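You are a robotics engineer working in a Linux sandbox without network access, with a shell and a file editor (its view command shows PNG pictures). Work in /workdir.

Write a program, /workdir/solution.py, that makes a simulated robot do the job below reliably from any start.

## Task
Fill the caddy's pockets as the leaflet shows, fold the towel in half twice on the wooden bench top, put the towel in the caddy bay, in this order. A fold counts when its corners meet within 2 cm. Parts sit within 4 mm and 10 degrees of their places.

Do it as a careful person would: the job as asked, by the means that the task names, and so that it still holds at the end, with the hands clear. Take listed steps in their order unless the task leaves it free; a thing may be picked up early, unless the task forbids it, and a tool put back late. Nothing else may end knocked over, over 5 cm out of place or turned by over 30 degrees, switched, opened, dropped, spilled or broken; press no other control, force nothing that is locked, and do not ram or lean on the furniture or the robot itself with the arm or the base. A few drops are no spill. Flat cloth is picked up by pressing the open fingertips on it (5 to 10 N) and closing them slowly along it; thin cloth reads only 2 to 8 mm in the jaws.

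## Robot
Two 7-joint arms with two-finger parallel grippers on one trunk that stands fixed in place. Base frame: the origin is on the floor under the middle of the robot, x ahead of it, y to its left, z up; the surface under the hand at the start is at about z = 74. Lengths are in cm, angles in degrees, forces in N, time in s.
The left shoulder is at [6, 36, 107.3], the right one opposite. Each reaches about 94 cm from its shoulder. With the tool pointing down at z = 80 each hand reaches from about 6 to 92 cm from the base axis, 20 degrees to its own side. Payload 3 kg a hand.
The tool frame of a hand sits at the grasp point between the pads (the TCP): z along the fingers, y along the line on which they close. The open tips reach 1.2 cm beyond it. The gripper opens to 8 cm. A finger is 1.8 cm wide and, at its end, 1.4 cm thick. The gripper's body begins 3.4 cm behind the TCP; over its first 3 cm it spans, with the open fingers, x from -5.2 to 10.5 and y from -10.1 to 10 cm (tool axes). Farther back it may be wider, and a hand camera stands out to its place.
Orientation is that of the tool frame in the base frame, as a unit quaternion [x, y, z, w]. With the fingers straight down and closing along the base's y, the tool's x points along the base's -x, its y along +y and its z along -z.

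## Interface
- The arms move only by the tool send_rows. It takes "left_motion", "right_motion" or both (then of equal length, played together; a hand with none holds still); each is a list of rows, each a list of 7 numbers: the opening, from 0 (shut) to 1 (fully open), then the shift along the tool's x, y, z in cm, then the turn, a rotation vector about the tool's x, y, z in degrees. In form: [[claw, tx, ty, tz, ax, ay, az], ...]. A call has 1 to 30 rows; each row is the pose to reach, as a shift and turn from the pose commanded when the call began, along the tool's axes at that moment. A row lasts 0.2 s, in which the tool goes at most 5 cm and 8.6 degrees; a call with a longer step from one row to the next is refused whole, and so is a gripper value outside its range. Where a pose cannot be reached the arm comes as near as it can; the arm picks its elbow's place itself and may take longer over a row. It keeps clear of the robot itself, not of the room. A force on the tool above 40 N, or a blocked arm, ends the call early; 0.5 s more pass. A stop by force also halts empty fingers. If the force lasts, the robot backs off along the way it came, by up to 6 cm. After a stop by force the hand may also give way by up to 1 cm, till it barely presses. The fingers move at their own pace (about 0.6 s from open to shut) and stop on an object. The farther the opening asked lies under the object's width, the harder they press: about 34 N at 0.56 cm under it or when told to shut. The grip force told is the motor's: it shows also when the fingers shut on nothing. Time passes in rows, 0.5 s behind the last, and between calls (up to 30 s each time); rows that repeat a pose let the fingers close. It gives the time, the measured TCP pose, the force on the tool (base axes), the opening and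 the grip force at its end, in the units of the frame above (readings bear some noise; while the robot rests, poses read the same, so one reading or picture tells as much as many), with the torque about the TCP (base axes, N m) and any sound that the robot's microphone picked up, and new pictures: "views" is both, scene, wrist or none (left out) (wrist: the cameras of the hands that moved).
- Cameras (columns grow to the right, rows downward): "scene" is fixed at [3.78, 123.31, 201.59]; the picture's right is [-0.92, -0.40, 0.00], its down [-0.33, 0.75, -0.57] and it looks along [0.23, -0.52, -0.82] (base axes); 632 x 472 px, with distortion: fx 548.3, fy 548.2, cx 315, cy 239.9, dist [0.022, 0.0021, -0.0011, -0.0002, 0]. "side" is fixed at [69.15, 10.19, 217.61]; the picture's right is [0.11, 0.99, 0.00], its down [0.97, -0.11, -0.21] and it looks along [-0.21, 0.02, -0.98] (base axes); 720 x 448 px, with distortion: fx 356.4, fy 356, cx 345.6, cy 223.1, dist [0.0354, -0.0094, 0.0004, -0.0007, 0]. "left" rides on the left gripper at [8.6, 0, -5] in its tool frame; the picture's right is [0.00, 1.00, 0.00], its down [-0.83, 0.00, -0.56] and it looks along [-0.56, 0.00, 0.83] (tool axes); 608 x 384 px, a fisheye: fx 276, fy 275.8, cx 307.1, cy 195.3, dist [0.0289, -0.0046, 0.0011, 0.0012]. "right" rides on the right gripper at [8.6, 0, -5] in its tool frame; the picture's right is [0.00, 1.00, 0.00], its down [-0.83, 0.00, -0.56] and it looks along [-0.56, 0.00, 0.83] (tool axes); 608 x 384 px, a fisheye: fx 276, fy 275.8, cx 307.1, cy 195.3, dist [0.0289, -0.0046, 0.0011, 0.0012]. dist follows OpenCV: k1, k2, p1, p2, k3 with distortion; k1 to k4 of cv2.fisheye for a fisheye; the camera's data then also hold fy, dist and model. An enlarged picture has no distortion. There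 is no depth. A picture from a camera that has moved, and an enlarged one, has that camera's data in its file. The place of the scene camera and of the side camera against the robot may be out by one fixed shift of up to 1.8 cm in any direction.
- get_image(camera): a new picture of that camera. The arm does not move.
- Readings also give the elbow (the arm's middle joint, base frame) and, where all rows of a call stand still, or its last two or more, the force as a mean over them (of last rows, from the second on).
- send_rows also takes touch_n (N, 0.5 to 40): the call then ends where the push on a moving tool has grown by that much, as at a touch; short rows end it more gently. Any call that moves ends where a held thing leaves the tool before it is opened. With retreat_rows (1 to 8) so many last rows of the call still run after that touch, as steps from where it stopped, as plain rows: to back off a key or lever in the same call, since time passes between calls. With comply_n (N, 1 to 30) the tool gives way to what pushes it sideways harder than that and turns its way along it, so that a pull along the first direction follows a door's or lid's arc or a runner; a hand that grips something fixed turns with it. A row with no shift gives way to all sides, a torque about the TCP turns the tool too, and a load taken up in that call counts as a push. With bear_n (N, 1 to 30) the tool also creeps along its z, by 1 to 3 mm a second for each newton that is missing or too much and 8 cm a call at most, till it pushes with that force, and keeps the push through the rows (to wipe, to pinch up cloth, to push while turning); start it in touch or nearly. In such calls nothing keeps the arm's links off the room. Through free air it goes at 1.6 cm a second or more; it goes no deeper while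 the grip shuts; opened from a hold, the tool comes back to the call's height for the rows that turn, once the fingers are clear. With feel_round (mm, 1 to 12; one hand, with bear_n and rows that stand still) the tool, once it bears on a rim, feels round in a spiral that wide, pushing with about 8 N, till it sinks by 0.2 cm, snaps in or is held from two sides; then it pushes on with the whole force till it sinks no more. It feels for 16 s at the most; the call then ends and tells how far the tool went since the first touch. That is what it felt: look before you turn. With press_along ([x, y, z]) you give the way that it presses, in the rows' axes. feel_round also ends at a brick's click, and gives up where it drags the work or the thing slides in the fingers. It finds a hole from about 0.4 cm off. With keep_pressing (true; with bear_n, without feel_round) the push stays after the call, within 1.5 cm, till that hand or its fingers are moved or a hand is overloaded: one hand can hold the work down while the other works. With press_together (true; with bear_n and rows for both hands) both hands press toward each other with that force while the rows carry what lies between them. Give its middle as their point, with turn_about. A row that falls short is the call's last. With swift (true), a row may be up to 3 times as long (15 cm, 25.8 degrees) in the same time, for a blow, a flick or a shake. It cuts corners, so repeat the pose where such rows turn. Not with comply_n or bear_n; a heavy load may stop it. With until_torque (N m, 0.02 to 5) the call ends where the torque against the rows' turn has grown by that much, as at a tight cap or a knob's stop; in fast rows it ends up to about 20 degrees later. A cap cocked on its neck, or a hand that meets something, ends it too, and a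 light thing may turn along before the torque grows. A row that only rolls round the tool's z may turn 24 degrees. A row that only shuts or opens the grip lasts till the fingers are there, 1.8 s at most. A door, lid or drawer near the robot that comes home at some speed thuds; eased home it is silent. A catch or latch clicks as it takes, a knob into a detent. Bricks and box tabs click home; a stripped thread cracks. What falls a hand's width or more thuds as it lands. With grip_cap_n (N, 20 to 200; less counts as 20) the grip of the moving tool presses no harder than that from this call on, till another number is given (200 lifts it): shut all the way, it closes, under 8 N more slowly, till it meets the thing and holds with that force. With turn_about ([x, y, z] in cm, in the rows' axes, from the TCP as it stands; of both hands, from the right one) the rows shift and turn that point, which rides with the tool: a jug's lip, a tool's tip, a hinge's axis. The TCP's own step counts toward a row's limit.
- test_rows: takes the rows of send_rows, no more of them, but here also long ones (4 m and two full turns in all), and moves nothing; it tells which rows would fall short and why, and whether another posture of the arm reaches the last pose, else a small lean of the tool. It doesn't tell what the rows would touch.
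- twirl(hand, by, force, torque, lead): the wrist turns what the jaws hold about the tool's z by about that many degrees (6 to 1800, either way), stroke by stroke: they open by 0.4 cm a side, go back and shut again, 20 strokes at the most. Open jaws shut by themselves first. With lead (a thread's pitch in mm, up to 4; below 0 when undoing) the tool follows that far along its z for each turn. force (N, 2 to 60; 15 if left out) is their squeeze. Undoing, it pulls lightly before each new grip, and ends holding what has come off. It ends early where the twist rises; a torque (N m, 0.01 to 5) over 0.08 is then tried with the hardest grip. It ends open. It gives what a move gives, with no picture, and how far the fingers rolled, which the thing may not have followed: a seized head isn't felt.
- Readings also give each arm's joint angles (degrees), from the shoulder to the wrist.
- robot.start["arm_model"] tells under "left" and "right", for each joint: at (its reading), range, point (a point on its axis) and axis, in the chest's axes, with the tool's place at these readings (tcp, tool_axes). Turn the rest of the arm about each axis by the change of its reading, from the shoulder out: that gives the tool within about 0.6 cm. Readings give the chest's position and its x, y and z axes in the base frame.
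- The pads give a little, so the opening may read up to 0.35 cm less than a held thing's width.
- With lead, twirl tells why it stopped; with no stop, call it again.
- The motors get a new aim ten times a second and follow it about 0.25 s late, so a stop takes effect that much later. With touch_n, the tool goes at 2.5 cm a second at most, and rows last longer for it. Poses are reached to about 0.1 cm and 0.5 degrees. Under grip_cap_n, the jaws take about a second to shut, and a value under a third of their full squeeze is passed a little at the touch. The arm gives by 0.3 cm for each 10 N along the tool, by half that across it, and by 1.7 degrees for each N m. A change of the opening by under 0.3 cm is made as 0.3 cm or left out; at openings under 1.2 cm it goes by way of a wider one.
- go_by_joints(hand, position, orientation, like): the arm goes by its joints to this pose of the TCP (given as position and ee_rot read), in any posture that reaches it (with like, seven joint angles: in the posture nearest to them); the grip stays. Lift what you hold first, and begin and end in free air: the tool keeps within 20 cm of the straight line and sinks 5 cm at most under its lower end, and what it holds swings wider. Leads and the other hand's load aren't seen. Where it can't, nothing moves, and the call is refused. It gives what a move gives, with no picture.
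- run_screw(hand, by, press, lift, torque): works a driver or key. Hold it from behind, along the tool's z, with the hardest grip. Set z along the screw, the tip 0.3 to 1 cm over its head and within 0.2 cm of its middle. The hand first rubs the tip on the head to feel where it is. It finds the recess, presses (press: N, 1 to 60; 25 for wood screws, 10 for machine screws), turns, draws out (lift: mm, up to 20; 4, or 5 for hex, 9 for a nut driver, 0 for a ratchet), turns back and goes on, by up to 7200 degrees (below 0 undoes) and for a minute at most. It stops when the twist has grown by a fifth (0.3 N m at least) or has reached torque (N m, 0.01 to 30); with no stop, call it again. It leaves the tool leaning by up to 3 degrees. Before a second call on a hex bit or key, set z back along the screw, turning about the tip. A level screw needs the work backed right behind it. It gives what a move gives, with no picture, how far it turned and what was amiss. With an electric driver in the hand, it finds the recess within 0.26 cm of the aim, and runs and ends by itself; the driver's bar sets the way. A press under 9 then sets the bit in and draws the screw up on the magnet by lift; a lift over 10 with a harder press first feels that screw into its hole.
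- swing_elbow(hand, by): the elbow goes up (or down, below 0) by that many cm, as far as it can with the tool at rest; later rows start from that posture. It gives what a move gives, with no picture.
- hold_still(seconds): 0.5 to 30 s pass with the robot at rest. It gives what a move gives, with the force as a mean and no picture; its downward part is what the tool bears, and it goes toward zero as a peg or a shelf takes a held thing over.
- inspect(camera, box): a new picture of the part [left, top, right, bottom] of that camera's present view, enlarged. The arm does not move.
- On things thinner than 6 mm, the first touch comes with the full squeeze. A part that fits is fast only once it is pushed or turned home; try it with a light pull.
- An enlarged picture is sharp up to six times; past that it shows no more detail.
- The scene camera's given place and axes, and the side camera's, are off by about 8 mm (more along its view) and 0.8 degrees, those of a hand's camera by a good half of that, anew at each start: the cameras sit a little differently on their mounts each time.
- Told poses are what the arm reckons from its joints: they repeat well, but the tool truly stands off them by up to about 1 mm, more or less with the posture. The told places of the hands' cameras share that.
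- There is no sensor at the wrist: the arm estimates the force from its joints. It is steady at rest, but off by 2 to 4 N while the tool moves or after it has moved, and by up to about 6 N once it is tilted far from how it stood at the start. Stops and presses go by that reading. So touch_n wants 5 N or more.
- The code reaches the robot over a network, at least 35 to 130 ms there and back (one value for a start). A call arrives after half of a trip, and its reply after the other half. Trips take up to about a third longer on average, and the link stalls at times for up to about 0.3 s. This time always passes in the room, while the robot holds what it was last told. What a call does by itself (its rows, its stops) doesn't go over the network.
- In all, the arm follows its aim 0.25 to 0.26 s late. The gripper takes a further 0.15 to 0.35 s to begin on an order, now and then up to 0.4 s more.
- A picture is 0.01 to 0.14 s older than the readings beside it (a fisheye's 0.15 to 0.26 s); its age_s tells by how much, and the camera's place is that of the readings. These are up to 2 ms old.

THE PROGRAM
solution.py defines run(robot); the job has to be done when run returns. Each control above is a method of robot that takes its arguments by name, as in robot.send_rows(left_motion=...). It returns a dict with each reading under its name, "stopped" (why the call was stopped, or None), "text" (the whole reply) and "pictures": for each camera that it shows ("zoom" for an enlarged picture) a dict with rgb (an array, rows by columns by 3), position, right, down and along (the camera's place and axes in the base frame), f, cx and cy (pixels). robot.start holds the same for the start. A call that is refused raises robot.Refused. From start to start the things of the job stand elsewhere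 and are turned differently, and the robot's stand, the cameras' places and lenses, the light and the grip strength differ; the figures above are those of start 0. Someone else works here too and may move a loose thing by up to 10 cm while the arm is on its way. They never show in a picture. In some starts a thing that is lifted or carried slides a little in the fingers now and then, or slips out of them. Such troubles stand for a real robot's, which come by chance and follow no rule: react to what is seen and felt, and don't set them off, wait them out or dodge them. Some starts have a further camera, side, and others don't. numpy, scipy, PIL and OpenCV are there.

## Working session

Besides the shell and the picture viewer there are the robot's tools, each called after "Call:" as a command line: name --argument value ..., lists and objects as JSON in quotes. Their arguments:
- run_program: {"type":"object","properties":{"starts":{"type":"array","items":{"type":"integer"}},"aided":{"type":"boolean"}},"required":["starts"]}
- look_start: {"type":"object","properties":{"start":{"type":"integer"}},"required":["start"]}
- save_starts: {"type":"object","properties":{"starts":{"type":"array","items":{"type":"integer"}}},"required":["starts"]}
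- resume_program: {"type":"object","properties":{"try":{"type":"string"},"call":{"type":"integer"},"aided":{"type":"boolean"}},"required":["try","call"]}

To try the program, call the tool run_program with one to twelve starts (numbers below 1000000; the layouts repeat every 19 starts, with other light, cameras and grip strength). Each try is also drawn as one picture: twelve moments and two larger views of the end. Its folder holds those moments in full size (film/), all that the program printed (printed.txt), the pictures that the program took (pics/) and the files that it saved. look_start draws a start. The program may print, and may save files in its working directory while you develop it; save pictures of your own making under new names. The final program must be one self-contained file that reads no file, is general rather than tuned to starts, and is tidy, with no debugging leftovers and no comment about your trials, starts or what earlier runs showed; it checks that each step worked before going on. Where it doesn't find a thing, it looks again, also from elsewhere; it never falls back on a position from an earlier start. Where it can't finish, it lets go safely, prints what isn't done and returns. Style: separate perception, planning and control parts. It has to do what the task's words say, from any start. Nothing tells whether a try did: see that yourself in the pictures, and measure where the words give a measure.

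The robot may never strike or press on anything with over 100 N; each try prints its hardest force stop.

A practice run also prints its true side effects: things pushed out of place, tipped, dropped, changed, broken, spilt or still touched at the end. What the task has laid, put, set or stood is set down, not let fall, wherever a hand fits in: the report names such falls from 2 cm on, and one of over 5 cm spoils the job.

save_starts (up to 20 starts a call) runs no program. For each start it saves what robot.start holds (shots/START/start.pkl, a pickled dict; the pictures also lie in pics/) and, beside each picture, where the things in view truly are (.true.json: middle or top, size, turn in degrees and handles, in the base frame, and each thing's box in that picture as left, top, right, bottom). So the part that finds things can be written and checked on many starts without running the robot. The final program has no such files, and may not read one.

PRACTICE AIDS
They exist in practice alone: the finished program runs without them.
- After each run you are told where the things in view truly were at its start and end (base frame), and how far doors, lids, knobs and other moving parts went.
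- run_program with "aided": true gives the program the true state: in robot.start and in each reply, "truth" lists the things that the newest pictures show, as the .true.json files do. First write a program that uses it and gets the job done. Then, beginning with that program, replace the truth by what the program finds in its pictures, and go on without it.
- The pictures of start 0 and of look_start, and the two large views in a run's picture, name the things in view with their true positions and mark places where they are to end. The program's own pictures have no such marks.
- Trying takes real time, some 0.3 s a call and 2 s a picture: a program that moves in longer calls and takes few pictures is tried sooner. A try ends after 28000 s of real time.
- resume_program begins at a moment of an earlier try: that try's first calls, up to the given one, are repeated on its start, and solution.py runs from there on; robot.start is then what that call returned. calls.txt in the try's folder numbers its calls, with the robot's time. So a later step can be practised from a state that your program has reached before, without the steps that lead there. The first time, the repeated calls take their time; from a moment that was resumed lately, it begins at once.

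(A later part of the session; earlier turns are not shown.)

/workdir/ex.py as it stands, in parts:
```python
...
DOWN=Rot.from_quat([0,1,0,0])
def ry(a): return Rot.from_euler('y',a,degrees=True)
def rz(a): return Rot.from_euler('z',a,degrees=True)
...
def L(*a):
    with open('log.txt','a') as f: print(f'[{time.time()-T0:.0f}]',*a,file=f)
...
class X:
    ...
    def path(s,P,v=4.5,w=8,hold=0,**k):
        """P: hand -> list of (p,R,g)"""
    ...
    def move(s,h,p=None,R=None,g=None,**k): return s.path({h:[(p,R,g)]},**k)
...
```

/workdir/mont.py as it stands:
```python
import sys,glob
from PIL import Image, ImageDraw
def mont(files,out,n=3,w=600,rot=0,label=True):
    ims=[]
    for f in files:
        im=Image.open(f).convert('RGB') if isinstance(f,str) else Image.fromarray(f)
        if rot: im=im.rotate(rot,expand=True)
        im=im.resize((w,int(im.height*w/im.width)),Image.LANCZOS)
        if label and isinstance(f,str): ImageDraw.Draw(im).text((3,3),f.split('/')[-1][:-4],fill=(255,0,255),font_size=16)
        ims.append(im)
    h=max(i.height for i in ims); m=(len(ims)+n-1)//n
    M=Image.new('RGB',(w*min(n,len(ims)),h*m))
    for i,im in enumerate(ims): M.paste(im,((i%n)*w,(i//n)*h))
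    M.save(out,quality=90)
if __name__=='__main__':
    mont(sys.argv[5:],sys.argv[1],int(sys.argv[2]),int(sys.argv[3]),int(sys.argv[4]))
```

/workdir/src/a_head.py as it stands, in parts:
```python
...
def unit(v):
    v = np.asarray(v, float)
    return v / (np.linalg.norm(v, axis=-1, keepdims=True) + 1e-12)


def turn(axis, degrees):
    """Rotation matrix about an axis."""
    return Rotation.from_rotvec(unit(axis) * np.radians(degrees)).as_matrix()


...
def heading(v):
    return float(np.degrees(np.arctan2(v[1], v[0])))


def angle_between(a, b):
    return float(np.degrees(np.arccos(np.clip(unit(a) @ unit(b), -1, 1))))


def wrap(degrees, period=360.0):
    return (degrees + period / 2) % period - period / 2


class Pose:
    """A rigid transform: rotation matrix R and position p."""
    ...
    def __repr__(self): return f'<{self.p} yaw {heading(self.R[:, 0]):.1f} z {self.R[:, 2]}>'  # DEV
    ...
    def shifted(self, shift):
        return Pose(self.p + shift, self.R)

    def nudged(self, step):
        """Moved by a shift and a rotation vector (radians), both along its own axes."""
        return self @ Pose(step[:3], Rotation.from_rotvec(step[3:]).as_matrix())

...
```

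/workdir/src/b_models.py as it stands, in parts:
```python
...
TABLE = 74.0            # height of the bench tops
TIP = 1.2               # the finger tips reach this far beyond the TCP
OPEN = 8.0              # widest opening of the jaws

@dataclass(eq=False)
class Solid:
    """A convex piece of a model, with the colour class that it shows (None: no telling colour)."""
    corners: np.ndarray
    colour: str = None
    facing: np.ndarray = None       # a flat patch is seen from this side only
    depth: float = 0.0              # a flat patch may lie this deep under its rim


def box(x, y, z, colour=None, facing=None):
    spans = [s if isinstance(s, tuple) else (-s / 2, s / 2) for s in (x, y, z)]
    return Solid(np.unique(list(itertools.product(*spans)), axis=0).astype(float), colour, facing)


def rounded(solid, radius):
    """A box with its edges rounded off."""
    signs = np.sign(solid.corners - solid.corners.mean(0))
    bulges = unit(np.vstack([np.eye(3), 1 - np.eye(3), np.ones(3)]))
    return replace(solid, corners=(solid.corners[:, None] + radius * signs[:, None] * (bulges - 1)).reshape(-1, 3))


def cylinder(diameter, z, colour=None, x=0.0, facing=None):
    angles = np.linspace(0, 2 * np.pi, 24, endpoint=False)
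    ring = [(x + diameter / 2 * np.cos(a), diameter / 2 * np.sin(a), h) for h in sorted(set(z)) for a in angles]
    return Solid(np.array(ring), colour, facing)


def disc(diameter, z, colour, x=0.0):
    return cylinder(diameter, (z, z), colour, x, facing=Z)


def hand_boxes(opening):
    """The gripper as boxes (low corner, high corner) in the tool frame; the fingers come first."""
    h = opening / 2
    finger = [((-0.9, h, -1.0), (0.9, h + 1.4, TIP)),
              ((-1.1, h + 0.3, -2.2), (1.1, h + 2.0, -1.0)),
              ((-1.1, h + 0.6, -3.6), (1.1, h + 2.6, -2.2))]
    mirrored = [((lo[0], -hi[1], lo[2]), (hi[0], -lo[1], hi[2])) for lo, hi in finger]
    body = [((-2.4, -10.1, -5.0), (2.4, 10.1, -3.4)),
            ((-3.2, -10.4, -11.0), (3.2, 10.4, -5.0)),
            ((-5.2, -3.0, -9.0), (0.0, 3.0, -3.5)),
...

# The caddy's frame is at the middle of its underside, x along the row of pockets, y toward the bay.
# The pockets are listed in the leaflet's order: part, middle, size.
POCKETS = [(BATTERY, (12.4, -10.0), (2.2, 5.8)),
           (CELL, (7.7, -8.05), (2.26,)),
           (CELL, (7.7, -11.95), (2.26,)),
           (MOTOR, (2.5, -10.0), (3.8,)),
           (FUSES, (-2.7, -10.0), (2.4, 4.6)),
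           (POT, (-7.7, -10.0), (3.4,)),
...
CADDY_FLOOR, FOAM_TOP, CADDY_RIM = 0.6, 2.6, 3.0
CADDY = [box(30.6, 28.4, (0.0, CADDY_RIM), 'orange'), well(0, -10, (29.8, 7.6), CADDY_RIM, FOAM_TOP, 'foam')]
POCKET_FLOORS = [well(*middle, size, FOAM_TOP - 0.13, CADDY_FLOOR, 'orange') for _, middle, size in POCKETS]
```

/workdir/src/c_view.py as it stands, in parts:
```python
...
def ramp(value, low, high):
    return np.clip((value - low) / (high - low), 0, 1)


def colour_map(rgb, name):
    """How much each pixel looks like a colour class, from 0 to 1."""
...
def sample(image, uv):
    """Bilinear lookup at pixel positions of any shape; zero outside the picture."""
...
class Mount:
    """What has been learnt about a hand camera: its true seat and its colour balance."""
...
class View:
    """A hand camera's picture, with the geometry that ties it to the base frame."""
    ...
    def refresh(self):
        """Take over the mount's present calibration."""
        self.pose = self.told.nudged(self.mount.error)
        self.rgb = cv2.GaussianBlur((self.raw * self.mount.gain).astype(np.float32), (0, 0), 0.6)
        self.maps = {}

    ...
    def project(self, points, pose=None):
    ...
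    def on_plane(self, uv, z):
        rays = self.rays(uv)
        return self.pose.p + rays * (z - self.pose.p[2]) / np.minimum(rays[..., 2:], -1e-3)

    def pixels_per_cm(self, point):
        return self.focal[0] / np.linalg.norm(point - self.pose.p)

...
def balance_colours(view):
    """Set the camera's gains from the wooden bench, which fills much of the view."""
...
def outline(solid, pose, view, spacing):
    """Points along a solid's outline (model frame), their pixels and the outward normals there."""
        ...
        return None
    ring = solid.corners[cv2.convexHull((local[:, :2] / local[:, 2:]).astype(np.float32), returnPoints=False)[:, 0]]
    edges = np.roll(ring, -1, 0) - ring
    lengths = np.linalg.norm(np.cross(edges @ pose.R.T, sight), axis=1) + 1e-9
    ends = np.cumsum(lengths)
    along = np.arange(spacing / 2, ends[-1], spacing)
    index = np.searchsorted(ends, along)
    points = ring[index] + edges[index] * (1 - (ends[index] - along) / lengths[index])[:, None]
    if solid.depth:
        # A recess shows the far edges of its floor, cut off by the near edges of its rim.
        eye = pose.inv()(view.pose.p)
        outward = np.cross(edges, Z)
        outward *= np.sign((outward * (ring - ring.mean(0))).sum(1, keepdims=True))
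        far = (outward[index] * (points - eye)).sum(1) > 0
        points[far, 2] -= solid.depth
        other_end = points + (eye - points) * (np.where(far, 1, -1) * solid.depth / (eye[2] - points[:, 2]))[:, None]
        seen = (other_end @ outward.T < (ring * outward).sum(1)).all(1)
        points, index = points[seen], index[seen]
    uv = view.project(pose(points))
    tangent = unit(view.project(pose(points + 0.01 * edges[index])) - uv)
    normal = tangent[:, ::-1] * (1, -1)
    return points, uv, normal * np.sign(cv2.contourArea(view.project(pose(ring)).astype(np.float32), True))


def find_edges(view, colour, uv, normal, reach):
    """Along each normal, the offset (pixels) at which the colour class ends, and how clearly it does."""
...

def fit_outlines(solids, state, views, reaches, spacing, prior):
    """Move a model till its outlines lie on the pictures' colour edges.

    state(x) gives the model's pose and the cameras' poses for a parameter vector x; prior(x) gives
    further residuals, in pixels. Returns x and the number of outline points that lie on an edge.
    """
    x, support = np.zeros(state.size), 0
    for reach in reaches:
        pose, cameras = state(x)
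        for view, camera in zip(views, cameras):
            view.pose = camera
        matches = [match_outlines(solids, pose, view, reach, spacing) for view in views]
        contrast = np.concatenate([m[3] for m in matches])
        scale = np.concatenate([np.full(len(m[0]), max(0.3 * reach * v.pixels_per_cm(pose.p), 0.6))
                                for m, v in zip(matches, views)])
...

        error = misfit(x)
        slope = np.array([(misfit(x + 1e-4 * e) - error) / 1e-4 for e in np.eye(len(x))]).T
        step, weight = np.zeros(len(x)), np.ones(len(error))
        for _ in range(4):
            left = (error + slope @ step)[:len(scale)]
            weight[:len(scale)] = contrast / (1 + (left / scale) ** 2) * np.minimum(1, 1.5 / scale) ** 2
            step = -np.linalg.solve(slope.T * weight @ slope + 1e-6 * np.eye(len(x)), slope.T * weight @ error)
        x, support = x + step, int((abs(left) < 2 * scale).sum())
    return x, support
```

```bash
cd /workdir; python3 - <<'E'
s=open('src/b_models.py').read()
a=s.index('@dataclass(eq=False)\nclass Kind'); b=s.index("# The caddy's frame")
s=s[:a]+'''@dataclass(eq=False)
class Mark:
    """A printed patch that tells a part's faces apart: its frame, size and pattern of brightness."""
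    frame: Pose
    size: tuple
    pattern: np.ndarray


def lettering(text, ink):
    """The pattern of a line of text that fills the middle of its patch; ink is 1 (light) or -1 (dark)."""
    sheet = np.zeros((120, 600), np.uint8)
    cv2.putText(sheet, text, (20, 90), cv2.FONT_HERSHEY_SIMPLEX, 2.5, 255, 9)
    x, y, w, h = cv2.boundingRect(sheet)
    line = cv2.resize(sheet[y:y + h, x:x + w], (40, 10), interpolation=cv2.INTER_AREA)
    return ink * np.pad(line, 3).astype(np.float32)


@dataclass(eq=False)
class Kind:
    """A kind of part. Its frame is at the middle of its foot, z up and x along its long side."""
    name: str
    size: tuple             # of the body that the jaws hold: length, thickness, height
    solids: list
    mark: Mark = None

    @property
    def round(self):
        return self.size[0] == self.size[1]

    @property
    def colour(self):
        return self.solids[0].colour

    @property
    def corners(self):
        return np.vstack([s.corners for s in self.solids])

    @property
    def middle(self):
        return Z * self.size[2] / 2


BATTERY = Kind('battery pack', (5.6, 2.0, 6.6),
               [rounded(box(5.6, 2.0, (0, 6.6), 'green'), 0.35), box(1.6, 0.7, (6.6, 7.2), 'yellow')],
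               Mark(Pose((0, -1.0, 4.5), turn(X, 90)), (4.4, 1.6), lettering('7.4 V', 1)))
CELL = Kind('cell', (2.1, 2.1, 6.9), [cylinder(2.08, (0, 6.88), 'purple')],
            Mark(Pose((0, 0, 6.9)), (1.8, 1.8),
                 np.hypot(*np.mgrid[-0.9:0.9:12j, -0.9:0.9:12j]).__lt__(0.75).astype(np.float32)))
MOTOR = Kind('motor', (3.6, 3.6, 5.2),
             [cylinder(3.6, (1.5, 4.05), 'black'), disc(3.5, 5.2, 'grey'), cylinder(3.6, (0, 5.2)),
              cylinder(1.3, (5.2, 5.55)), cylinder(0.32, (5.55, 6.8))])
FUSES = Kind('fuse case', (4.5, 2.3, 4.4), [rounded(box(4.46, 2.26, (0, 4.4), 'yellow'), 0.15)],
             Mark(Pose((0, 0, 4.4)), (3.55, 1.15), lettering('FUSES', -1)))
POT = Kind('grease pot', (3.3, 3.3, 5.0), [cylinder(3.34, (3.8, 4.95), 'red'), cylinder(3.2, (0, 3.8), 'white')],
           Mark(Pose((0, 0, 5.0)), (2.7, 0.75), lettering('GREASE', 1)))
SERVO = Kind('servo', (4.0, 2.0, 3.7),
             [rounded(box(4.0, 2.0, (0, 3.7), 'blue'), 0.08), box(5.4, 1.8, (2.7, 2.95), 'blue'),
              cylinder(1.88, (3.82, 4.12), 'white', x=1.0)])

'''+s[b:]
s=s.replace("np.hypot(*np.mgrid[-0.9:0.9:12j, -0.9:0.9:12j]).__lt__(0.75).astype(np.float32)","np.float32(np.hypot(*np.mgrid[-0.9:0.9:12j, -0.9:0.9:12j]) < 0.75)")
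open('src/b_models.py','w').write(s)

s=open('src/c_view.py').read()
s=s.replace('''def fit_outlines(solids, state, views, reaches, spacing, prior):''','''def fit_outlines(solids, state, unknowns, views, reaches, spacing, prior):''')
s=s.replace("np.zeros(state.size), 0","np.zeros(unknowns), 0")
s=s.replace("""    further residuals, in pixels. Returns x and the number of outline points that lie on an edge.
""","""    further residuals, in pixels. The search for edges narrows through the given reaches (cm).
""").replace("x, support = np.zeros(unknowns), 0","x = np.zeros(unknowns)").replace("""        x, support = x + step, int((abs(left) < 2 * scale).sum())
    return x, support""","""        x = x + step
    return x""")
s+='''

def outline_score(solids, pose, views, reach=0.2, spacing=0.3):
    """How much of a model's outline (cm, summed over the views) lies on edges, and how much is in view."""
    matched = shown = 0.0
    for view in views:
        pixels = max(reach * view.pixels_per_cm(pose.p), 1.5)
        for solid in solids:
            drawn = outline(solid, pose, view, spacing)
            if drawn is None or not len(drawn[0]):
                continue
            _, uv, normal = drawn
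            clear = sample(view.clear, uv)
            if solid.colour:
                offset, contrast = find_edges(view, solid.colour, uv, normal, 2 * pixels)
                fit = ramp(contrast, 0.15, 0.5) * np.exp(-0.5 * (offset / pixels) ** 2)
            else:
                line = uv[:, None] + normal[:, None] * np.arange(-2.0, 3.0)[:, None] * min(pixels / 2, 1.5)
                colours = sample(view.rgb, line)
                fit = ramp(np.linalg.norm(colours[:, 2:] - colours[:, :-2], axis=2).max(1), 15, 45)
            matched += spacing * fit @ clear
            shown += spacing * clear.sum()
    return matched, shown
'''
open('src/c_view.py','w').write(s)
E
cat > src/d_find.py <<'E'


# ======================================================================================
# Perception: the caddy and the parts
# ======================================================================================

SUPPORTS = TABLE + vec(0.0, CADDY_FLOOR, 1.1, FOAM_TOP)     # bench, caddy floor, spares board, foam
PART_COLOURS = ('green', 'purple', 'yellow', 'red', 'blue')


@dataclass(eq=False)
class Part:
    kind: Kind
    pose: Pose
    quality: float = 0.0        # the share of its outline that the pictures bear out

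    @property
    def centre(self):
        return self.pose(self.kind.middle)

    @property
    def tilt(self):
        return angle_between(self.pose.R[:, 2], Z)


def slid(pose, x, pivot):
    """A pose shifted by x[:2] in the level plane and turned by x[2] (radians) about an upright axis."""
    spin = turn(Z, np.degrees(x[2]))
    return Pose(pivot + spin @ (pose.p - pivot) + (x[0], x[1], 0), spin @ pose.R)


def top_view(view, image, xs, ys, z):
    """An image resampled on a level grid: rows follow x and columns follow y."""
    grid = np.stack(np.meshgrid(xs, ys, [z], indexing='ij'), -1)[:, :, 0]
    return sample(image, view.project(grid))


def spot_caddy(view):
    """A first pose of the caddy from one picture taken from above, or None."""
    step = 0.4
    xs, ys = np.arange(20, 85, step), np.arange(-50, 70, step)
    orange, foam = (top_view(view, view.colour(c), xs, ys, TABLE + CADDY_RIM) > 0.5 for c in ('orange', 'foam'))
    labels, count = ndimage.label(ndimage.binary_closing(orange, iterations=2))
    if not count:
        return None
    cells = np.argwhere(labels == 1 + np.argmax(np.bincount(labels.ravel())[1:]))
    if len(cells) * step ** 2 < 250:
        return None
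    middle, _, angle = cv2.minAreaRect((cells * step + (xs[0], ys[0])).astype(np.float32))
    strip = np.stack(np.meshgrid(np.arange(-13, 14), np.arange(-13, -6), [0]), -1).reshape(-1, 3)

    def foam_share(pose):
        return sample(np.float32(foam), (pose(strip)[:, 1::-1] - (ys[0], xs[0])) / step).mean()

    return max((Pose((*middle, TABLE), turn(Z, angle + quarter)) for quarter in (0, 90, 180, 270)), key=foam_share)


def calibrate(views, caddy):
    """Find the camera's true seat on its mount, and the caddy's pose, from the caddy's outlines."""
    mount = views[0].mount

    def state(x):
        return slid(caddy, x, caddy.p), [v.told.nudged(x[3:]) for v in views]

    def prior(x):
        return x[3:] / (0.5, 0.5, 0.5, 0.01, 0.01, 0.01)

    rough = fit_outlines(CADDY, state, 9, views, (3, 2.5, 2, 1.5, 1, 0.7, 0.5), 0.6, prior)
    x = rough + fit_outlines(CADDY + POCKET_FLOORS, lambda x: state(rough + x), 9, views,
                             (0.4, 0.3, 0.25, 0.2), 0.4, lambda x: prior(rough + x))
    mount.error = x[3:]
    for view in views:
        view.refresh()
    return state(x)[0]


def refit_caddy(views, caddy, reaches=(0.6, 0.4, 0.25, 0.2)):
    """The caddy's pose brought up to date, and the share of its outline that the views bear out."""
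    cameras = [v.pose for v in views]
    x = fit_outlines(CADDY + POCKET_FLOORS, lambda x: (slid(caddy, x, caddy.p), cameras), 3, views,
                     reaches, 0.3, lambda x: x * (2, 2, 30))
    caddy = slid(caddy, x, caddy.p)
    matched, shown = outline_score(CADDY, caddy, views)
    return caddy, matched / max(shown, 1.0)


def vote_for_places(views, colours, low, high, step=0.5):
    """For each colour, the points in space that most views show in that colour, best first."""
    axes = [np.arange(a, b, step) for a, b in zip(low, high)]
    grid = np.stack(np.meshgrid(*axes, indexing='ij'), -1)
    votes = {c: np.zeros(grid.shape[:3], np.float32) for c in colours}
    for view in views:
        uv = view.project(grid)
        any_part = np.max([view.colour(c) for c in PART_COLOURS], axis=0)
        for colour in colours:
            own = view.colour(colour)
            votes[colour] += sample(own - 0.7 * (view.clear - np.maximum(any_part, own)), uv)
    places = {}
    for colour, volume in votes.items():
        volume = ndimage.gaussian_filter(volume, 0.5 / step)
        places[colour] = []
        while len(places[colour]) < 6 and volume.max() > 0.7:
            peak = np.unravel_index(np.argmax(volume), volume.shape)
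            near = np.linalg.norm(grid - grid[peak], axis=-1)
            labels, _ = ndimage.label((volume > 0.7 * volume[peak]) & (near < 7))
            blob = labels == labels[peak]
            places[colour].append(grid[blob].mean(0))
            volume[ndimage.binary_dilation(blob, iterations=3) | (near < 1.5)] = 0
    return places


def resting_turns(kind):
    """Orientations in which a part may be met: standing, leaning or lying."""
    if kind.round:
        tips = [(turn(X, 45), 360), (turn(X, 90), 360)]
        return [np.eye(3)] + [turn(Z, a) @ tip for tip, span in tips for a in range(0, span, 30)]
    tips = [(np.eye(3), 180), (turn(X, 35), 360), (turn(X, 90), 360), (turn(Y, 90), 360), (turn(Y, 35), 360)]
    return [turn(Z, a) @ tip for tip, span in tips for a in range(0, span, 30)]


def fit_freely(kind, pose, views, reaches, spacing=0.4):
    middle, cameras = Pose(kind.middle), [v.pose for v in views]

    def placed(x):
        return (pose @ middle).nudged(x) @ middle.inv()

    return placed(fit_outlines(kind.solids, lambda x: (placed(x), cameras), 6, views, reaches, spacing,
                               lambda x: x * (0.5, 0.5, 0.5, 1.5, 1.5, 1.5)))


def fit_level(kind, pose, views, reaches, spacing=0.25):
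    """Fit a part that keeps its height and tilt."""
    pivot, cameras = pose(kind.middle), [v.pose for v in views]
    x = fit_outlines(kind.solids, lambda x: (slid(pose, x, pivot), cameras), 3, views, reaches, spacing,
                     lambda x: x * (0.5, 0.5, 2))
    return slid(pose, x, pivot)


def settled(kind, pose):
    """The pose made exactly level and set on its support, if it is nearly so; otherwise None."""
    up = pose.R.T @ Z
    level = [Z, -Z, unit(up * (1, 1, 0))] if kind.round else [Z, -Z, X, -X, Y, -Y]
    nearest = max(level, key=lambda axis: axis @ up)
    lean = angle_between(nearest, up)
    if lean > 7:
        return None
    R = pose.R @ turn(np.cross(nearest, up), lean)
    pose = Pose(pose(kind.middle) - R @ kind.middle, R)
    gaps = SUPPORTS - pose(kind.corners)[:, 2].min()
    gap = gaps[np.argmin(abs(gaps))]
    return pose.shifted(Z * gap) if abs(gap) < 0.3 else pose


def mark_score(kind, pose, views):
    """Positive where the pictures show the part's mark in its place, negative where it is missing."""
    mark, total = kind.mark, 0.0
    if mark is None:
        return total
    frame, (rows, cols) = pose @ mark.frame, mark.pattern.shape
    spare = 2
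    u, v = np.meshgrid((np.arange(-spare, cols + spare) + 0.5) / cols - 0.5,
                       0.5 - (np.arange(-spare, rows + spare) + 0.5) / rows)
    points = frame(np.stack([u * mark.size[0], v * mark.size[1], 0 * u], -1))
    pattern = cv2.GaussianBlur(mark.pattern, (0, 0), 0.7)
    for view in views:
        facing = frame.R[:, 2] @ unit(view.pose.p - frame.p)
        uv = view.project(points)
        if facing < 0.3 or sample(view.clear, uv).min() < 0.5:
            continue
        rgb = sample(view.rgb, uv)
        if colour_map(rgb, kind.colour).mean() < 0.2:
            continue        # something stands before it
        match = cv2.matchTemplate(rgb[..., 1] + rgb[..., 0], pattern, cv2.TM_CCOEFF_NORMED).max()
        strength = ramp((rgb[..., 1] + rgb[..., 0]).std() / rgb[..., :2].mean(), 0.08, 0.2)
        total += (match * strength - 0.3) * facing * min(view.pixels_per_cm(frame.p) / 10, 3)
    return total


def way_round(kind, pose, views):
    """Among the poses that look alike in outline, the one that the details bear out, and its lead."""
    middle = Pose(kind.middle)
    flips = [np.eye(3), turn(X, 180)] + ([] if kind.round else [turn(Y, 180), turn(Z, 180)])
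    ranked = []
    for flip in flips:
        if kind is MOTOR:
            middle = Pose(kind.solids[0].corners.mean(0))
        other = fit_freely(kind, pose @ middle @ Pose(R=flip) @ middle.inv(), views, (0.4, 0.25, 0.2))
        score = outline_score(kind.solids, other, views)[0] + 20 * mark_score(kind, other, views)
        ranked.append((score - 6 * (other.R[2, 2] < -0.5), other))
    ranked.sort(key=lambda entry: -entry[0])
    return ranked[0][1], ranked[0][0] - ranked[1][0]


def rate(kind, pose, views):
    matched, shown = outline_score(kind.solids[:1], pose, views)
    return Part(kind, pose, matched / max(shown, 8.0))


def fit_part(kind, place, views):
    """The part of this kind whose main colour lies about a place."""
    anchor = kind.solids[0].corners.mean(0)
    poses = [Pose(place - R @ anchor, R) for R in resting_turns(kind)]
    for reaches, spacing, keep in (((1.2, 0.8), 0.8, 8), ((0.8, 0.5, 0.3), 0.5, 1)):
        poses = [fit_freely(kind, pose, views, reaches, spacing) for pose in poses]
        poses.sort(key=lambda pose: -outline_score(kind.solids, pose, views, reaches[-1] / 2, spacing)[0]
                   + 20 * max(TABLE - 0.3 - pose(kind.corners)[:, 2].min(), 0))
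        poses = poses[:keep]
    pose, _ = way_round(kind, poses[0], views)
    level = settled(kind, pose)
    return rate(kind, fit_level(kind, level, views, (0.3, 0.2)) if level else pose, views)


def find_parts(views, wanted, low, high):
    """Look for the wanted kinds of parts within a box of space."""
    places = vote_for_places(views, {kind.colour for kind in wanted}, low, high)
    parts = []
    for kind in dict.fromkeys(wanted):
        found, count = [], wanted.count(kind)
        for place in places[kind.colour]:
            if sum(part.quality > 0.5 for part in found) == count:
                break
            part = fit_part(kind, place, views)
            if part.quality > 0.3 and all(np.linalg.norm(part.centre - p.centre) > 1.8 for p in found):
                found.append(part)
        parts += sorted(found, key=lambda part: -part.quality)[:count]
    return parts
E
cat > dev.py <<'E'
import glob
for f in sorted(glob.glob('/workdir/src/*.py')): exec(compile(open(f).read(),f,'exec'))
from mont import mont
KN={'spare servo':SERVO,'grease pot':POT,'fuse case':FUSES,'spare motor':MOTOR,'purple cell':CELL,'battery pack':BATTERY}
def mk(d,h,m): return View(d['pictures'][h],m,Pose(d[h+'_position'],Rotation.from_quat(d[h+'_ee_rot']).as_matrix()),d[h+'_width'])
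def draw(v,items,k=1,col=(0,255,255)):
    im=cv2.resize(v.raw,None,fx=k,fy=k,interpolation=cv2.INTER_CUBIC)
    for solids,pose in items:
        for s in solids:
            o=outline(s,pose,v,.15)
            if o is not None:
                for u in o[1]: cv2.circle(im,tuple(np.round((u+.5)*k-.5).astype(int)),0,col,-1)
    return im
def load(n,h='right',run='029'):
    D=pickle.load(open(f'runs/{run}_start{n}/data.pkl','rb')); m=Mount(); V=[mk(d,h,m) for d in D]; balance_colours(V[0])
    for v in V: v.refresh()
    T=list({(t['name'],tuple(t['centre'])):t for d in D for t in d['truth'] if 'centre' in t}.values())
    return V,T,calibrate(V,spot_caddy(V[0]))
NS=(19,20,21,22,23,24,25,27,28,29,31,33)
def compare(parts,T):
    o=[]
    for p in parts:
        c=p.pose((p.kind.corners.min(0)+p.kind.corners.max(0))/2); t=min((t for t in T if KN.get(t['name']) is p.kind),key=lambda t:np.linalg.norm(c-t['centre']))
        o.append(f"{p.kind.name[:4]} e{np.linalg.norm(c-t['centre']):.2f} q{p.quality:.2f}"+(f" T{p.tilt:.0f}/{t['tilt']}" if t['tilt'] or p.tilt>1 else '')+(f" y{wrap(heading(p.pose.R[:,0])-t['yaw']):.0f}" if not p.kind.round else ''))
    return '; '.join(o)
E
cat > t11.py <<'E'
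from dev import *
import sys
for n in map(int,sys.argv[1:]):
    V,T,caddy=load(n); t=time.time()
    parts=find_parts(V,[k for k,_,_ in POCKETS],(29,caddy.p[1]-45,74.3),(76,caddy.p[1]-8,83))
    print(n,caddy.p[:2],f'{time.time()-t:.0f}s',len(parts),compare(parts,T))
    pickle.dump([(p.kind.name,p.pose.p,p.pose.R) for p in parts],open(f'v/p{n}.pkl','wb'))
E
export OMP_NUM_THREADS=1; python3 t11.py 19 20 21 22 23 24 & python3 t11.py 25 27 28 29 31 33; wait
```

```text
25 [50.54  9.  ] 13s 6 batt e0.04 q0.87 y0; cell e0.10 q0.77; cell e0.08 q0.71; fuse e0.13 q0.83 T90/89 y89; grea e0.05 q0.87; serv e0.07 q0.53 y0
27 [50.43 -0.98] 17s 7 batt e0.07 q0.85 y-0; cell e0.08 q0.68; cell e1.44 q0.59; moto e0.06 q0.42; fuse e0.08 q0.81 T90/0 y-33; grea e0.04 q0.89; serv e0.22 q0.44 T9/0 y2
28 [50.48 19.05] 23s 6 batt e0.04 q0.94 T90/90 y0; cell e0.07 q0.83 T90/90; cell e0.10 q0.80 T49/50; fuse e0.04 q0.82 y0; grea e0.04 q0.88; serv e0.05 q0.44 y-1
29 [50.37  9.14] 13s 6 batt e0.09 q0.84 y1; cell e0.11 q0.85 T46/47; cell e1.01 q0.48; fuse e0.08 q0.81 y-0; grea e0.07 q0.57 T90/90; serv e0.31 q0.69 T81/90 y1
31 [50.39  9.12] 14s 7 batt e0.07 q0.79 y-0; cell e1.10 q0.50; cell e0.86 q0.46; moto e13.68 q0.32 T111/0; fuse e0.09 q0.66 y-0; grea e0.05 q0.87; serv e0.07 q0.54 T34/34 y0
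33 [50.48 -0.89] 16s 7 batt e0.04 q0.78 y0; cell e0.10 q0.87 T48/48; cell e1.10 q0.54; moto e0.08 q0.36; fuse e0.11 q0.75 y-0; grea e0.09 q0.82; serv e0.07 q0.41 y-0
19 [50.34  9.13] 22s 6 batt e0.06 q0.92 T90/90 y1; cell e1.46 q0.57; cell e1.46 q0.54; fuse e0.04 q0.71 y0; grea e0.11 q0.91; serv e0.30 q0.40 T11/0 y2
20 [50.53  9.15] 14s 6 batt e0.09 q0.79 y-0; cell e1.45 q0.51; cell e0.96 q0.47; fuse e0.19 q0.66 T90/89 y90; grea e0.09 q0.89; serv e0.12 q0.51 y-1
21 [50.45  8.95] 15s 6 batt e0.19 q0.87 y1; cell e1.47 q0.53; cell e1.21 q0.42; fuse e0.29 q0.82 y-0; grea e0.15 q0.89; serv e0.28 q0.70 T90/90 y1
22 [50.58  9.08] 15s 7 batt e0.06 q0.70 y-1; cell e0.18 q0.89 T90/90; cell e0.09 q0.62; moto e6.73 q0.32 T108/0; fuse e0.17 q0.78 T90/89 y-0; grea e0.06 q0.91; serv e0.13 q0.51 y-1
23 [50.49  9.  ] 21s 7 batt e0.02 q0.89 y0; cell e0.09 q0.87 T90/90; cell e0.15 q0.87 T90/90; moto e0.08 q0.41; fuse e0.05 q0.84 T90/0 y15; grea e0.03 q0.84; serv e0.06 q0.48 y0
24 [50.43  9.09] 19s 7 batt e0.05 q0.89 y-0; cell e1.08 q0.50; cell e0.92 q0.46; moto e17.05 q0.32 T72/0; fuse e0.12 q0.82 T104/16 y-34; grea e0.06 q0.91; serv e0.04 q0.41 y-0
```

```bash
cd /workdir; cat > t12.py <<'E'
from dev import *
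ims=[]
for n in (19,25,31,29):
    V,T,caddy=load(n); t=[t for t in T if t['name']=='spare motor'][0]
    print(n,t['centre'],np.array(vote_for_places(V,{'black'},(29,caddy.p[1]-45,74.3),(76,caddy.p[1]-8,83))['black']).tolist().__repr__()[:0], np.array(vote_for_places(V,{'black'},(29,caddy.p[1]-45,74.3),(76,caddy.p[1]-8,83))['black']).ravel())
    for v in V:
        u=v.project(t['centre']).astype(int); r=45
        for im in (v.rgb.clip(0,255).astype(np.uint8),(np.dstack([v.colour('black'),v.colour('grey'),v.clear*.3])*255).astype(np.uint8)):
            ims.append(np.pad(im,((60,60),(60,60),(0,0)))[u[1]+60-r:u[1]+60+r,u[0]+60-r:u[0]+60+r])
mont(ims,'v/a.jpg',10,180)
E
python3 t12.py
```

```text
19 [47.7, -13.2, 78.5]  [ 58.14  -1.77  76.45  48.32  -1.87  78.13  42.04   0.59  75.84  57.86   0.52  77.12  53.93  -0.18  77.13  29.63 -13.23  81.72]
25 [69.5, -22.0, 75.8]  [ 58.36  -1.83  76.82  29.61 -13.46  81.53  48.5   -1.78  77.83  54.31  -0.26  76.67  63.69  -1.13  76.37  60.83  -0.23  74.66]
31 [42.5, -14.8, 78.5]  [ 58.47  -1.3   76.37  54.56  -0.03  76.34  48.46  -1.57  77.83  29.48 -13.    81.23  63.27  -1.17  76.72  44.09   0.44  75.3 ]
29 [47.7, -13.2, 78.5]  [ 58.24  -2.56  76.79  48.46  -2.64  78.17  29.65 -13.48  81.77  51.13  -2.48  75.1   54.12   0.07  76.63  42.3    0.64  75.95]
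```

View /workdir/v/a.jpg

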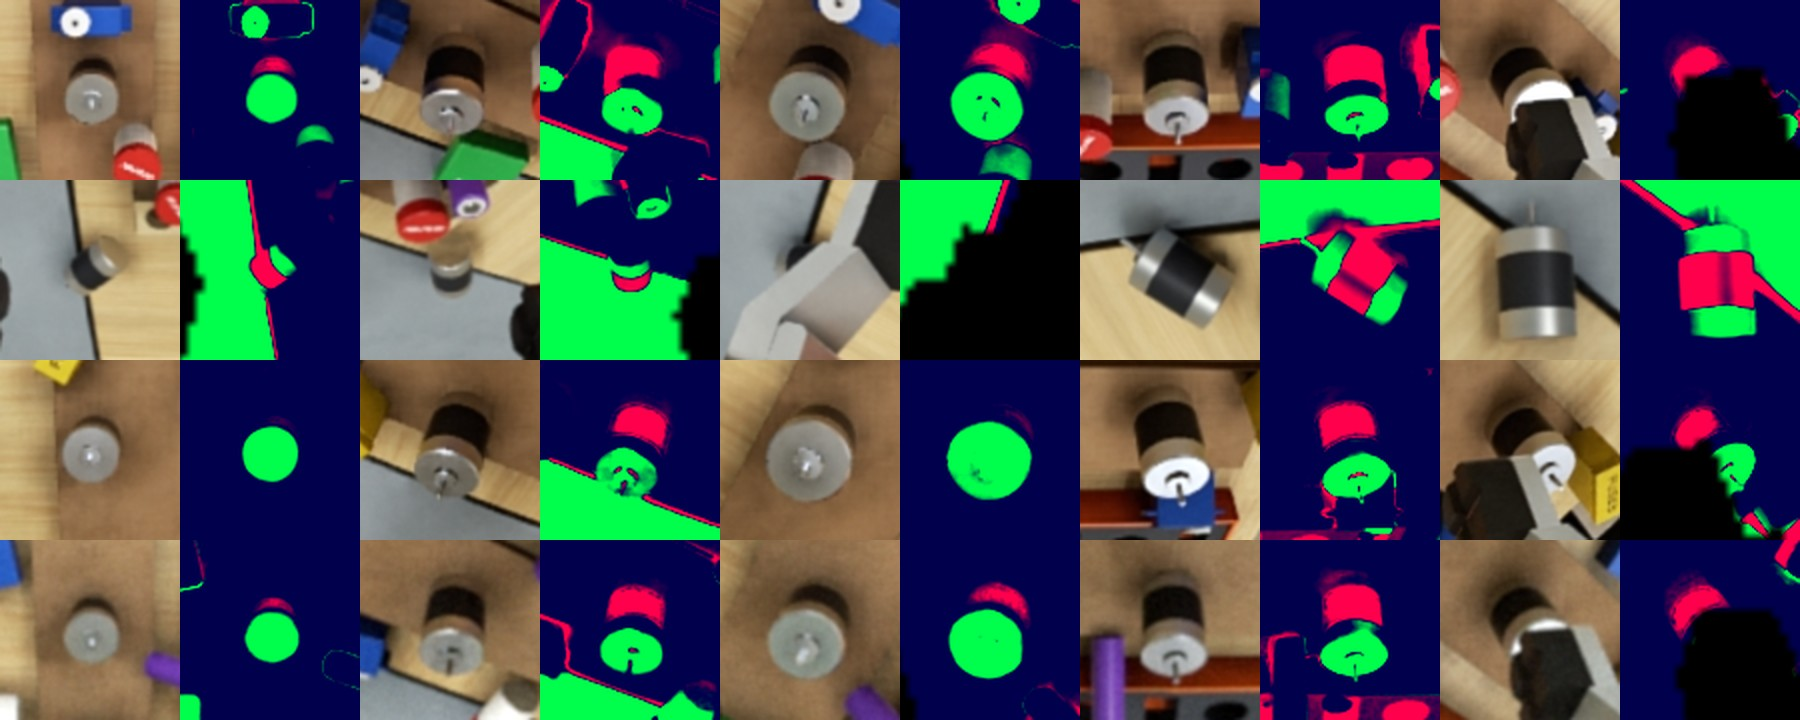

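```bash
cd /workdir; python3 - <<'E'
s=open('src/b_models.py').read()
s=s.replace("""    depth: float = 0.0              # a flat patch may lie this deep under its rim
""","""    depth: float = 0.0              # a flat patch may lie this deep under its rim
    covered: tuple = ()             # the ends of a cylinder that other pieces hide: -1 bottom, 1 top
""")
s=s.replace("def cylinder(diameter, z, colour=None, x=0.0, facing=None):","def cylinder(diameter, z, colour=None, x=0.0, **more):").replace("return Solid(np.array(ring), colour, facing)","return Solid(np.array(ring), colour, **more)")
s=s.replace("cylinder(3.6, (1.5, 4.05), 'black')","cylinder(3.6, (1.5, 4.05), 'black', covered=(-1, 1))")
s=s.replace("""disc(3.5, 5.2, 'grey'), cylinder(3.6, (0, 5.2)),
              cylinder(1.3""","""disc(3.5, 5.2, 'grey'),
              cylinder(3.6, (0, 5.2)), cylinder(1.3""")
s=s.replace("""[cylinder(3.34, (3.8, 4.95), 'red'), cylinder(3.2, (0, 3.8), 'white')],""","""
           [cylinder(3.34, (3.8, 4.95), 'red', covered=(-1,)), cylinder(3.2, (0, 3.8), 'white', covered=(1,))],""").replace("5.0), \n","5.0),\n")
s=s.replace('''        return Z * self.size[2] / 2
''','''        return Z * self.size[2] / 2

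    def above(self, height):
        """What shows of the part when it is sunk this deep into a hole."""
        return [replace(s, corners=np.maximum(s.corners, (-np.inf, -np.inf, height))) for s in self.solids]
''')
open('src/b_models.py','w').write(s)
s=open('src/c_view.py').read()
s=s.replace("""    if solid.depth:
        # A recess shows the far edges of its floor, cut off by the near edges of its rim.
        eye = pose.inv()(view.pose.p)
""","""    eye, directions = pose.inv()(view.pose.p), edges[index]
    for end in solid.covered:
        # A band shows the near half of its rim at the end that faces the camera.
        level, near = end * (end * ring[:, 2]).max(), unit(eye * (1, 1, 0))
        rim = (abs(points[:, 2] - level) < 1e-6) & (end * (eye[2] - level) > 0) & (points @ near < 0)
        points[rim] -= 2 * np.outer(points[rim] @ near, near)
        directions[rim] -= 2 * np.outer(directions[rim] @ near, near)
    if solid.depth:
        # A recess shows the far edges of its floor, cut off by the near edges of its rim.
""").replace("points, index = points[seen], index[seen]","points, directions = points[seen], directions[seen]").replace("points + 0.01 * edges[index]","points + 0.01 * directions")
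open('src/c_view.py','w').write(s)

s=open('src/d_find.py').read()
s=s.replace("""SUPPORTS = TABLE + vec(0.0, CADDY_FLOOR, 1.1, FOAM_TOP)     # bench, caddy floor, spares board, foam
""","")
s=s.replace("""    quality: float = 0.0        # the share of its outline that the pictures bear out
""","""    sunk: float = 0.0           # how deep it stands in a hole
    quality: float = 0.0        # the share of its outline that the pictures bear out

    @property
    def solids(self):
        return self.kind.above(self.sunk)
""")
s=s.replace('''def vote_for_places(views, colours, low, high, step=0.5):''','''def region(view, points):
    """A mask of the pixels within the convex outline of some points."""
    mask = np.zeros(view.raw.shape[:2], np.float32)
    return cv2.fillConvexPoly(mask, cv2.convexHull(view.project(points).round().astype(np.int32)), 1.0)


def evidence(view, colour, caddy):
    """Per pixel: 1 for a part's own colour, 0 where something else may hide it, below 0 for the background."""
    own, unsure = view.colour(colour), np.max([view.colour(c) for c in PART_COLOURS], axis=0)
    if colour == 'black':
        # The foam and the floor under the bench are dark as well; against the foam, bright metal tells.
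        foam = region(view, caddy([(x, y, FOAM_TOP) for x in range(-15, 16, 5) for y in (-14.2, -5.8)]))
        rows, cols = own.shape
        uv = np.stack(np.meshgrid(np.arange(0, cols, 4), np.arange(0, rows, 4)), -1)
        bench = cv2.resize(np.float32(view.on_plane(uv, TABLE)[..., 0] > BENCH_EDGE), (cols, rows))
        unsure = np.max([unsure, own, view.colour('grey')], axis=0)
        own = np.where(foam > 0, view.colour('grey'), own * bench)
    return own - 0.7 * (view.clear - np.maximum(unsure, own))


def vote_for_places(views, colours, caddy, low, high, step=0.5):''')
s=s.replace("""        any_part = np.max([view.colour(c) for c in PART_COLOURS], axis=0)
        for colour in colours:
            own = view.colour(colour)
            votes[colour] += sample(own - 0.7 * (view.clear - np.maximum(any_part, own)), uv)
""","""        for colour in colours:
            votes[colour] += sample(evidence(view, colour, caddy), uv)
""")
a=s.index('def fit_freely'); b=s.index('def mark_score')
s=s[:a]+'''def fit_freely(part, views, reaches, spacing=0.4):
    middle, cameras = Pose(part.kind.middle), [v.pose for v in views]

    def placed(x):
        return (part.pose @ middle).nudged(x) @ middle.inv()

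    x = fit_outlines(part.solids, lambda x: (placed(x), cameras), 6, views, reaches, spacing,
                     lambda x: x * (0.5, 0.5, 0.5, 1.5, 1.5, 1.5))
    return replace(part, pose=placed(x))


def fit_level(part, views, reaches, spacing=0.3):
    """Fit a part that keeps its height and tilt."""
    pivot, cameras = part.centre, [v.pose for v in views]
    x = fit_outlines(part.solids, lambda x: (slid(part.pose, x, pivot), cameras), 3, views, reaches, spacing,
                     lambda x: x * (0.5, 0.5, 2))
    return replace(part, pose=slid(part.pose, x, pivot))


def settled(part):
    """The ways in which a nearly level part may rest: exactly level, on a surface or in a hole."""
    kind, up = part.kind, part.pose.R.T @ Z
    level = [Z, -Z, unit(up * (1, 1, 0))] if kind.round else [Z, -Z, X, -X, Y, -Y]
    nearest = max(level, key=lambda axis: axis @ up)
    lean = angle_between(nearest, up)
    if lean > 20:
        return []
    R = part.pose.R @ turn(np.cross(nearest, up), lean)
    pose = Pose(part.centre - R @ kind.middle, R)
    rests = [(0.0, 0.0), (CADDY_FLOOR, 0.0), (BOARD_TOP, 0.0), (FOAM_TOP, 0.0)]
    if nearest[2] > 0.5:
        rests += [(CADDY_FLOOR, FOAM_TOP - CADDY_FLOOR)] + [(BOARD_TOP, BLOCK_TOP - BOARD_TOP)] * (kind is CELL)
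    foot = pose(kind.corners)[:, 2].min() - TABLE
    return [Part(kind, pose.shifted(Z * (height - foot)), sunk) for height, sunk in rests
            if height - 0.7 < foot < height + sunk + 0.7]


'''+s[b:]
s=s[:s.index('def way_round')]+'''def likeness(part, views):
    """How well the pictures bear a part out, with its outlines and its mark."""
    under = max(TABLE - 0.3 - part.pose(part.kind.corners)[:, 2].min(), 0)
    upside_down = part.pose.R[2, 2] < -0.5
    return (outline_score(part.solids, part.pose, views)[0] + 20 * mark_score(part.kind, part.pose, views)
            - 20 * under - 6 * upside_down)


def lookalikes(part):
    """The poses of a part that have nearly the same outline."""
    kind = part.kind
    spins = [0] if kind.round else [0, 180]
    tips = [0, 90, 180, 270] if kind in (FUSES, SERVO) else [0, 180]
    pivot = Pose(kind.solids[0].corners.mean(0))
    return [Part(kind, part.pose @ pivot @ Pose(R=turn(Y, tip) @ turn(Z, spin)) @ pivot.inv())
            for tip in tips for spin in spins]


def polish(part, views):
    """Settle which way round a roughly placed part is and what it rests on, and fit it finely."""
    ranked = []
    for other in lookalikes(part):
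        other = fit_freely(other, views, (0.5, 0.3, 0.2))
        ranked.append((likeness(other, views), other))
    ranked.sort(key=lambda entry: -entry[0])
    for _, other in ranked[:3]:
        for level in settled(other):
            level = fit_level(level, views, (0.8, 0.4, 0.2))
            ranked.append((likeness(level, views) + 0.06 * abs(ranked[0][0]), level))
    return rated(max(ranked, key=lambda entry: entry[0])[1], views)


def rated(part, views):
    matched, shown = outline_score([s for s in part.solids[:2] if s.colour], part.pose, views)
    return replace(part, quality=matched / max(shown, 8.0))


def fit_part(kind, place, views):
    """The part of this kind whose main colour lies about a place."""
    anchor = kind.solids[0].corners.mean(0)
    parts = [Part(kind, Pose(place - R @ anchor, R)) for R in resting_turns(kind)]
    for reaches, spacing, keep in (((1.2, 0.8), 0.8, 8), ((0.8, 0.5, 0.3), 0.5, 1)):
        parts = [fit_freely(part, views, reaches, spacing) for part in parts]
        parts.sort(key=lambda part: -outline_score(kind.solids[:2], part.pose, views, reaches[-1] / 2, spacing)[0])
        parts = parts[:keep]
    return polish(parts[0], views)


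def find_parts(views, wanted, caddy, low, high):
    """Look for the wanted kinds of parts within a box of space."""
    places = vote_for_places(views, {kind.colour for kind in wanted}, caddy, low, high)
    parts = []
    for kind in dict.fromkeys(wanted):
        found, count = [], wanted.count(kind)
        for place in places[kind.colour]:
            if sum(part.quality > 0.5 for part in found) == count:
                break
            part = fit_part(kind, place, views)
            if part.quality > 0.35 and all(np.linalg.norm(part.centre - p.centre) > 1.8 for p in found):
                found.append(part)
        parts += sorted(found, key=lambda part: -part.quality)[:count]
    return parts
'''
open('src/d_find.py','w').write(s)
s=open('src/b_models.py').read()
s=s.replace("TIP = 1.2 ","BENCH_EDGE = 30.5       # x of the wooden bench's near edge\nTIP = 1.2 ")
s+="BOARD_TOP, BLOCK_TOP = 1.1, 2.5\n"
open('src/b_models.py','w').write(s)
E
sed -i 's/POCKETS\],(29/POCKETS],caddy,(29/' t11.py
export OMP_NUM_THREADS=1; python3 t11.py 19 20 21 22 23 24 & python3 t11.py 25 27 28 29 31 33; wait
```

```text
25 [50.54  9.  ] 9s 7 batt e0.04 q0.86 y0; cell e0.09 q0.78; cell e0.10 q0.70; moto e0.13 q0.74 T90/90; fuse e0.12 q0.83 T90/89 y-1; grea e0.05 q0.58; serv e0.07 q0.51 y0
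27 [50.43 -0.98] 12s 7 batt e0.07 q0.85 y-0; cell e0.56 q0.70; cell e0.57 q0.61; moto e0.06 q0.66; fuse e0.07 q0.81 y0; grea e0.04 q0.54; serv e0.07 q0.49 y0
28 [50.48 19.05] 10s 7 batt e0.04 q0.87 T90/90 y0; cell e0.06 q0.82 T90/90; cell e0.10 q0.80 T49/50; moto e0.11 q0.64; fuse e0.04 q0.82 y0; grea e0.05 q0.44; serv e0.05 q0.51 y-1
29 [50.37  9.14] 10s 7 batt e0.09 q0.84 y1; cell e0.11 q0.85 T46/47; cell e0.15 q0.56; moto e0.09 q0.66; fuse e0.08 q0.81 y-0; grea e0.08 q0.75 T90/90; serv e0.13 q0.48 T90/90 y1
31 [50.39  9.12] 13s 7 batt e0.07 q0.79 y-0; cell e0.59 q0.58; cell e0.59 q0.55; moto e0.09 q0.50; fuse e0.09 q0.66 y-0; grea e0.05 q0.55; serv e0.07 q0.48 T34/34 y0
33 [50.48 -0.89] 10s 7 batt e0.04 q0.79 y1; cell e0.10 q0.87 T48/48; cell e0.57 q0.64; moto e0.50 q0.56; fuse e0.11 q0.74 y-0; grea e0.10 q0.53; serv e0.07 q0.46 y-0
19 [50.34  9.13] 15s 7 batt e0.06 q0.84 T90/90 y1; cell e0.61 q0.71; cell e0.22 q0.69; moto e0.12 q0.70; fuse e0.03 q0.72 y0; grea e0.12 q0.54; serv e0.04 q0.45 y-0
20 [50.53  9.15] 8s 7 batt e0.09 q0.79 y-0; cell e0.59 q0.60; cell e0.57 q0.55; moto e0.11 q0.65; fuse e0.19 q0.66 T90/89 y-90; grea e0.09 q0.58; serv e0.12 q0.52 y-1
21 [50.45  8.95] 14s 7 batt e0.20 q0.86 y1; cell e0.25 q0.66; cell e0.59 q0.64; moto e0.16 q0.67; fuse e0.29 q0.82 y0; grea e0.13 q0.57; serv e0.28 q0.50 T90/90 y1
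22 [50.58  9.08] 8s 7 batt e0.05 q0.71 y-1; cell e0.18 q0.89 T90/90; cell e0.09 q0.62; moto e0.05 q0.69; fuse e0.17 q0.78 T90/89 y-0; grea e0.07 q0.55; serv e0.13 q0.51 y-1
23 [50.49  9.  ] 13s 7 batt e0.02 q0.88 y0; cell e0.08 q0.88 T90/90; cell e0.14 q0.87 T90/90; moto e0.07 q0.65; fuse e0.04 q0.83 y-1; grea e0.03 q0.53; serv e0.07 q0.49 y0
24 [50.43  9.09] 13s 7 batt e0.06 q0.88 y-0; cell e0.57 q0.58; cell e1.44 q0.42; moto e0.06 q0.67; fuse e0.12 q0.82 T16/16 y-1; grea e0.06 q0.48; serv e0.04 q0.49 y-0
```

```bash
cd /workdir
cat > solution.py <<'E'
import sys; sys.path.insert(0,'/workdir')
from ex import *
def run(robot):
    x=X(robot); x.move('right',[45,-30,95],DOWN)
    def test(P,full=False):
        p0,R0=x.pose('right')
        m=[[1.,*map(float,R0.inv().apply(np.array(p)-p0)),*map(float,(R0.inv()*R).as_rotvec(degrees=True))] for p,R in P]
        t=time.time()
        try: r=robot.test_rows(right_motion=m)
        except Exception as e: L('EXC',repr(e)); return '?'
        if full: L(round(time.time()-t,2),{k:v for k,v in r.items() if k not in('truth','pictures')})
        return r['text']
    test([([50,-30,90],DOWN)],1); test([([50,-30,90],DOWN),([110,-30,90],DOWN),([50,-30,90],DOWN)],1); test([([50,-30,90],rz(-80)*DOWN),([50,-30,90],rz(-160)*DOWN)],1)
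    R={}
    for px,py in((36,-32),(45,-32),(52,-32),(45,-42),(50,-15),(62,-32)):
        for yaw in range(-90,211,30):
            R[px,py,yaw]=test([([px,py,92],rz(yaw/2)*DOWN),([px,py,92],rz(yaw)*DOWN),([px,py,86],rz(yaw)*ry(65)*DOWN),([px,py,78],rz(yaw)*ry(65)*DOWN)])
    pickle.dump(R,open('R.pkl','wb'))
E
```

```text
(no output)
```

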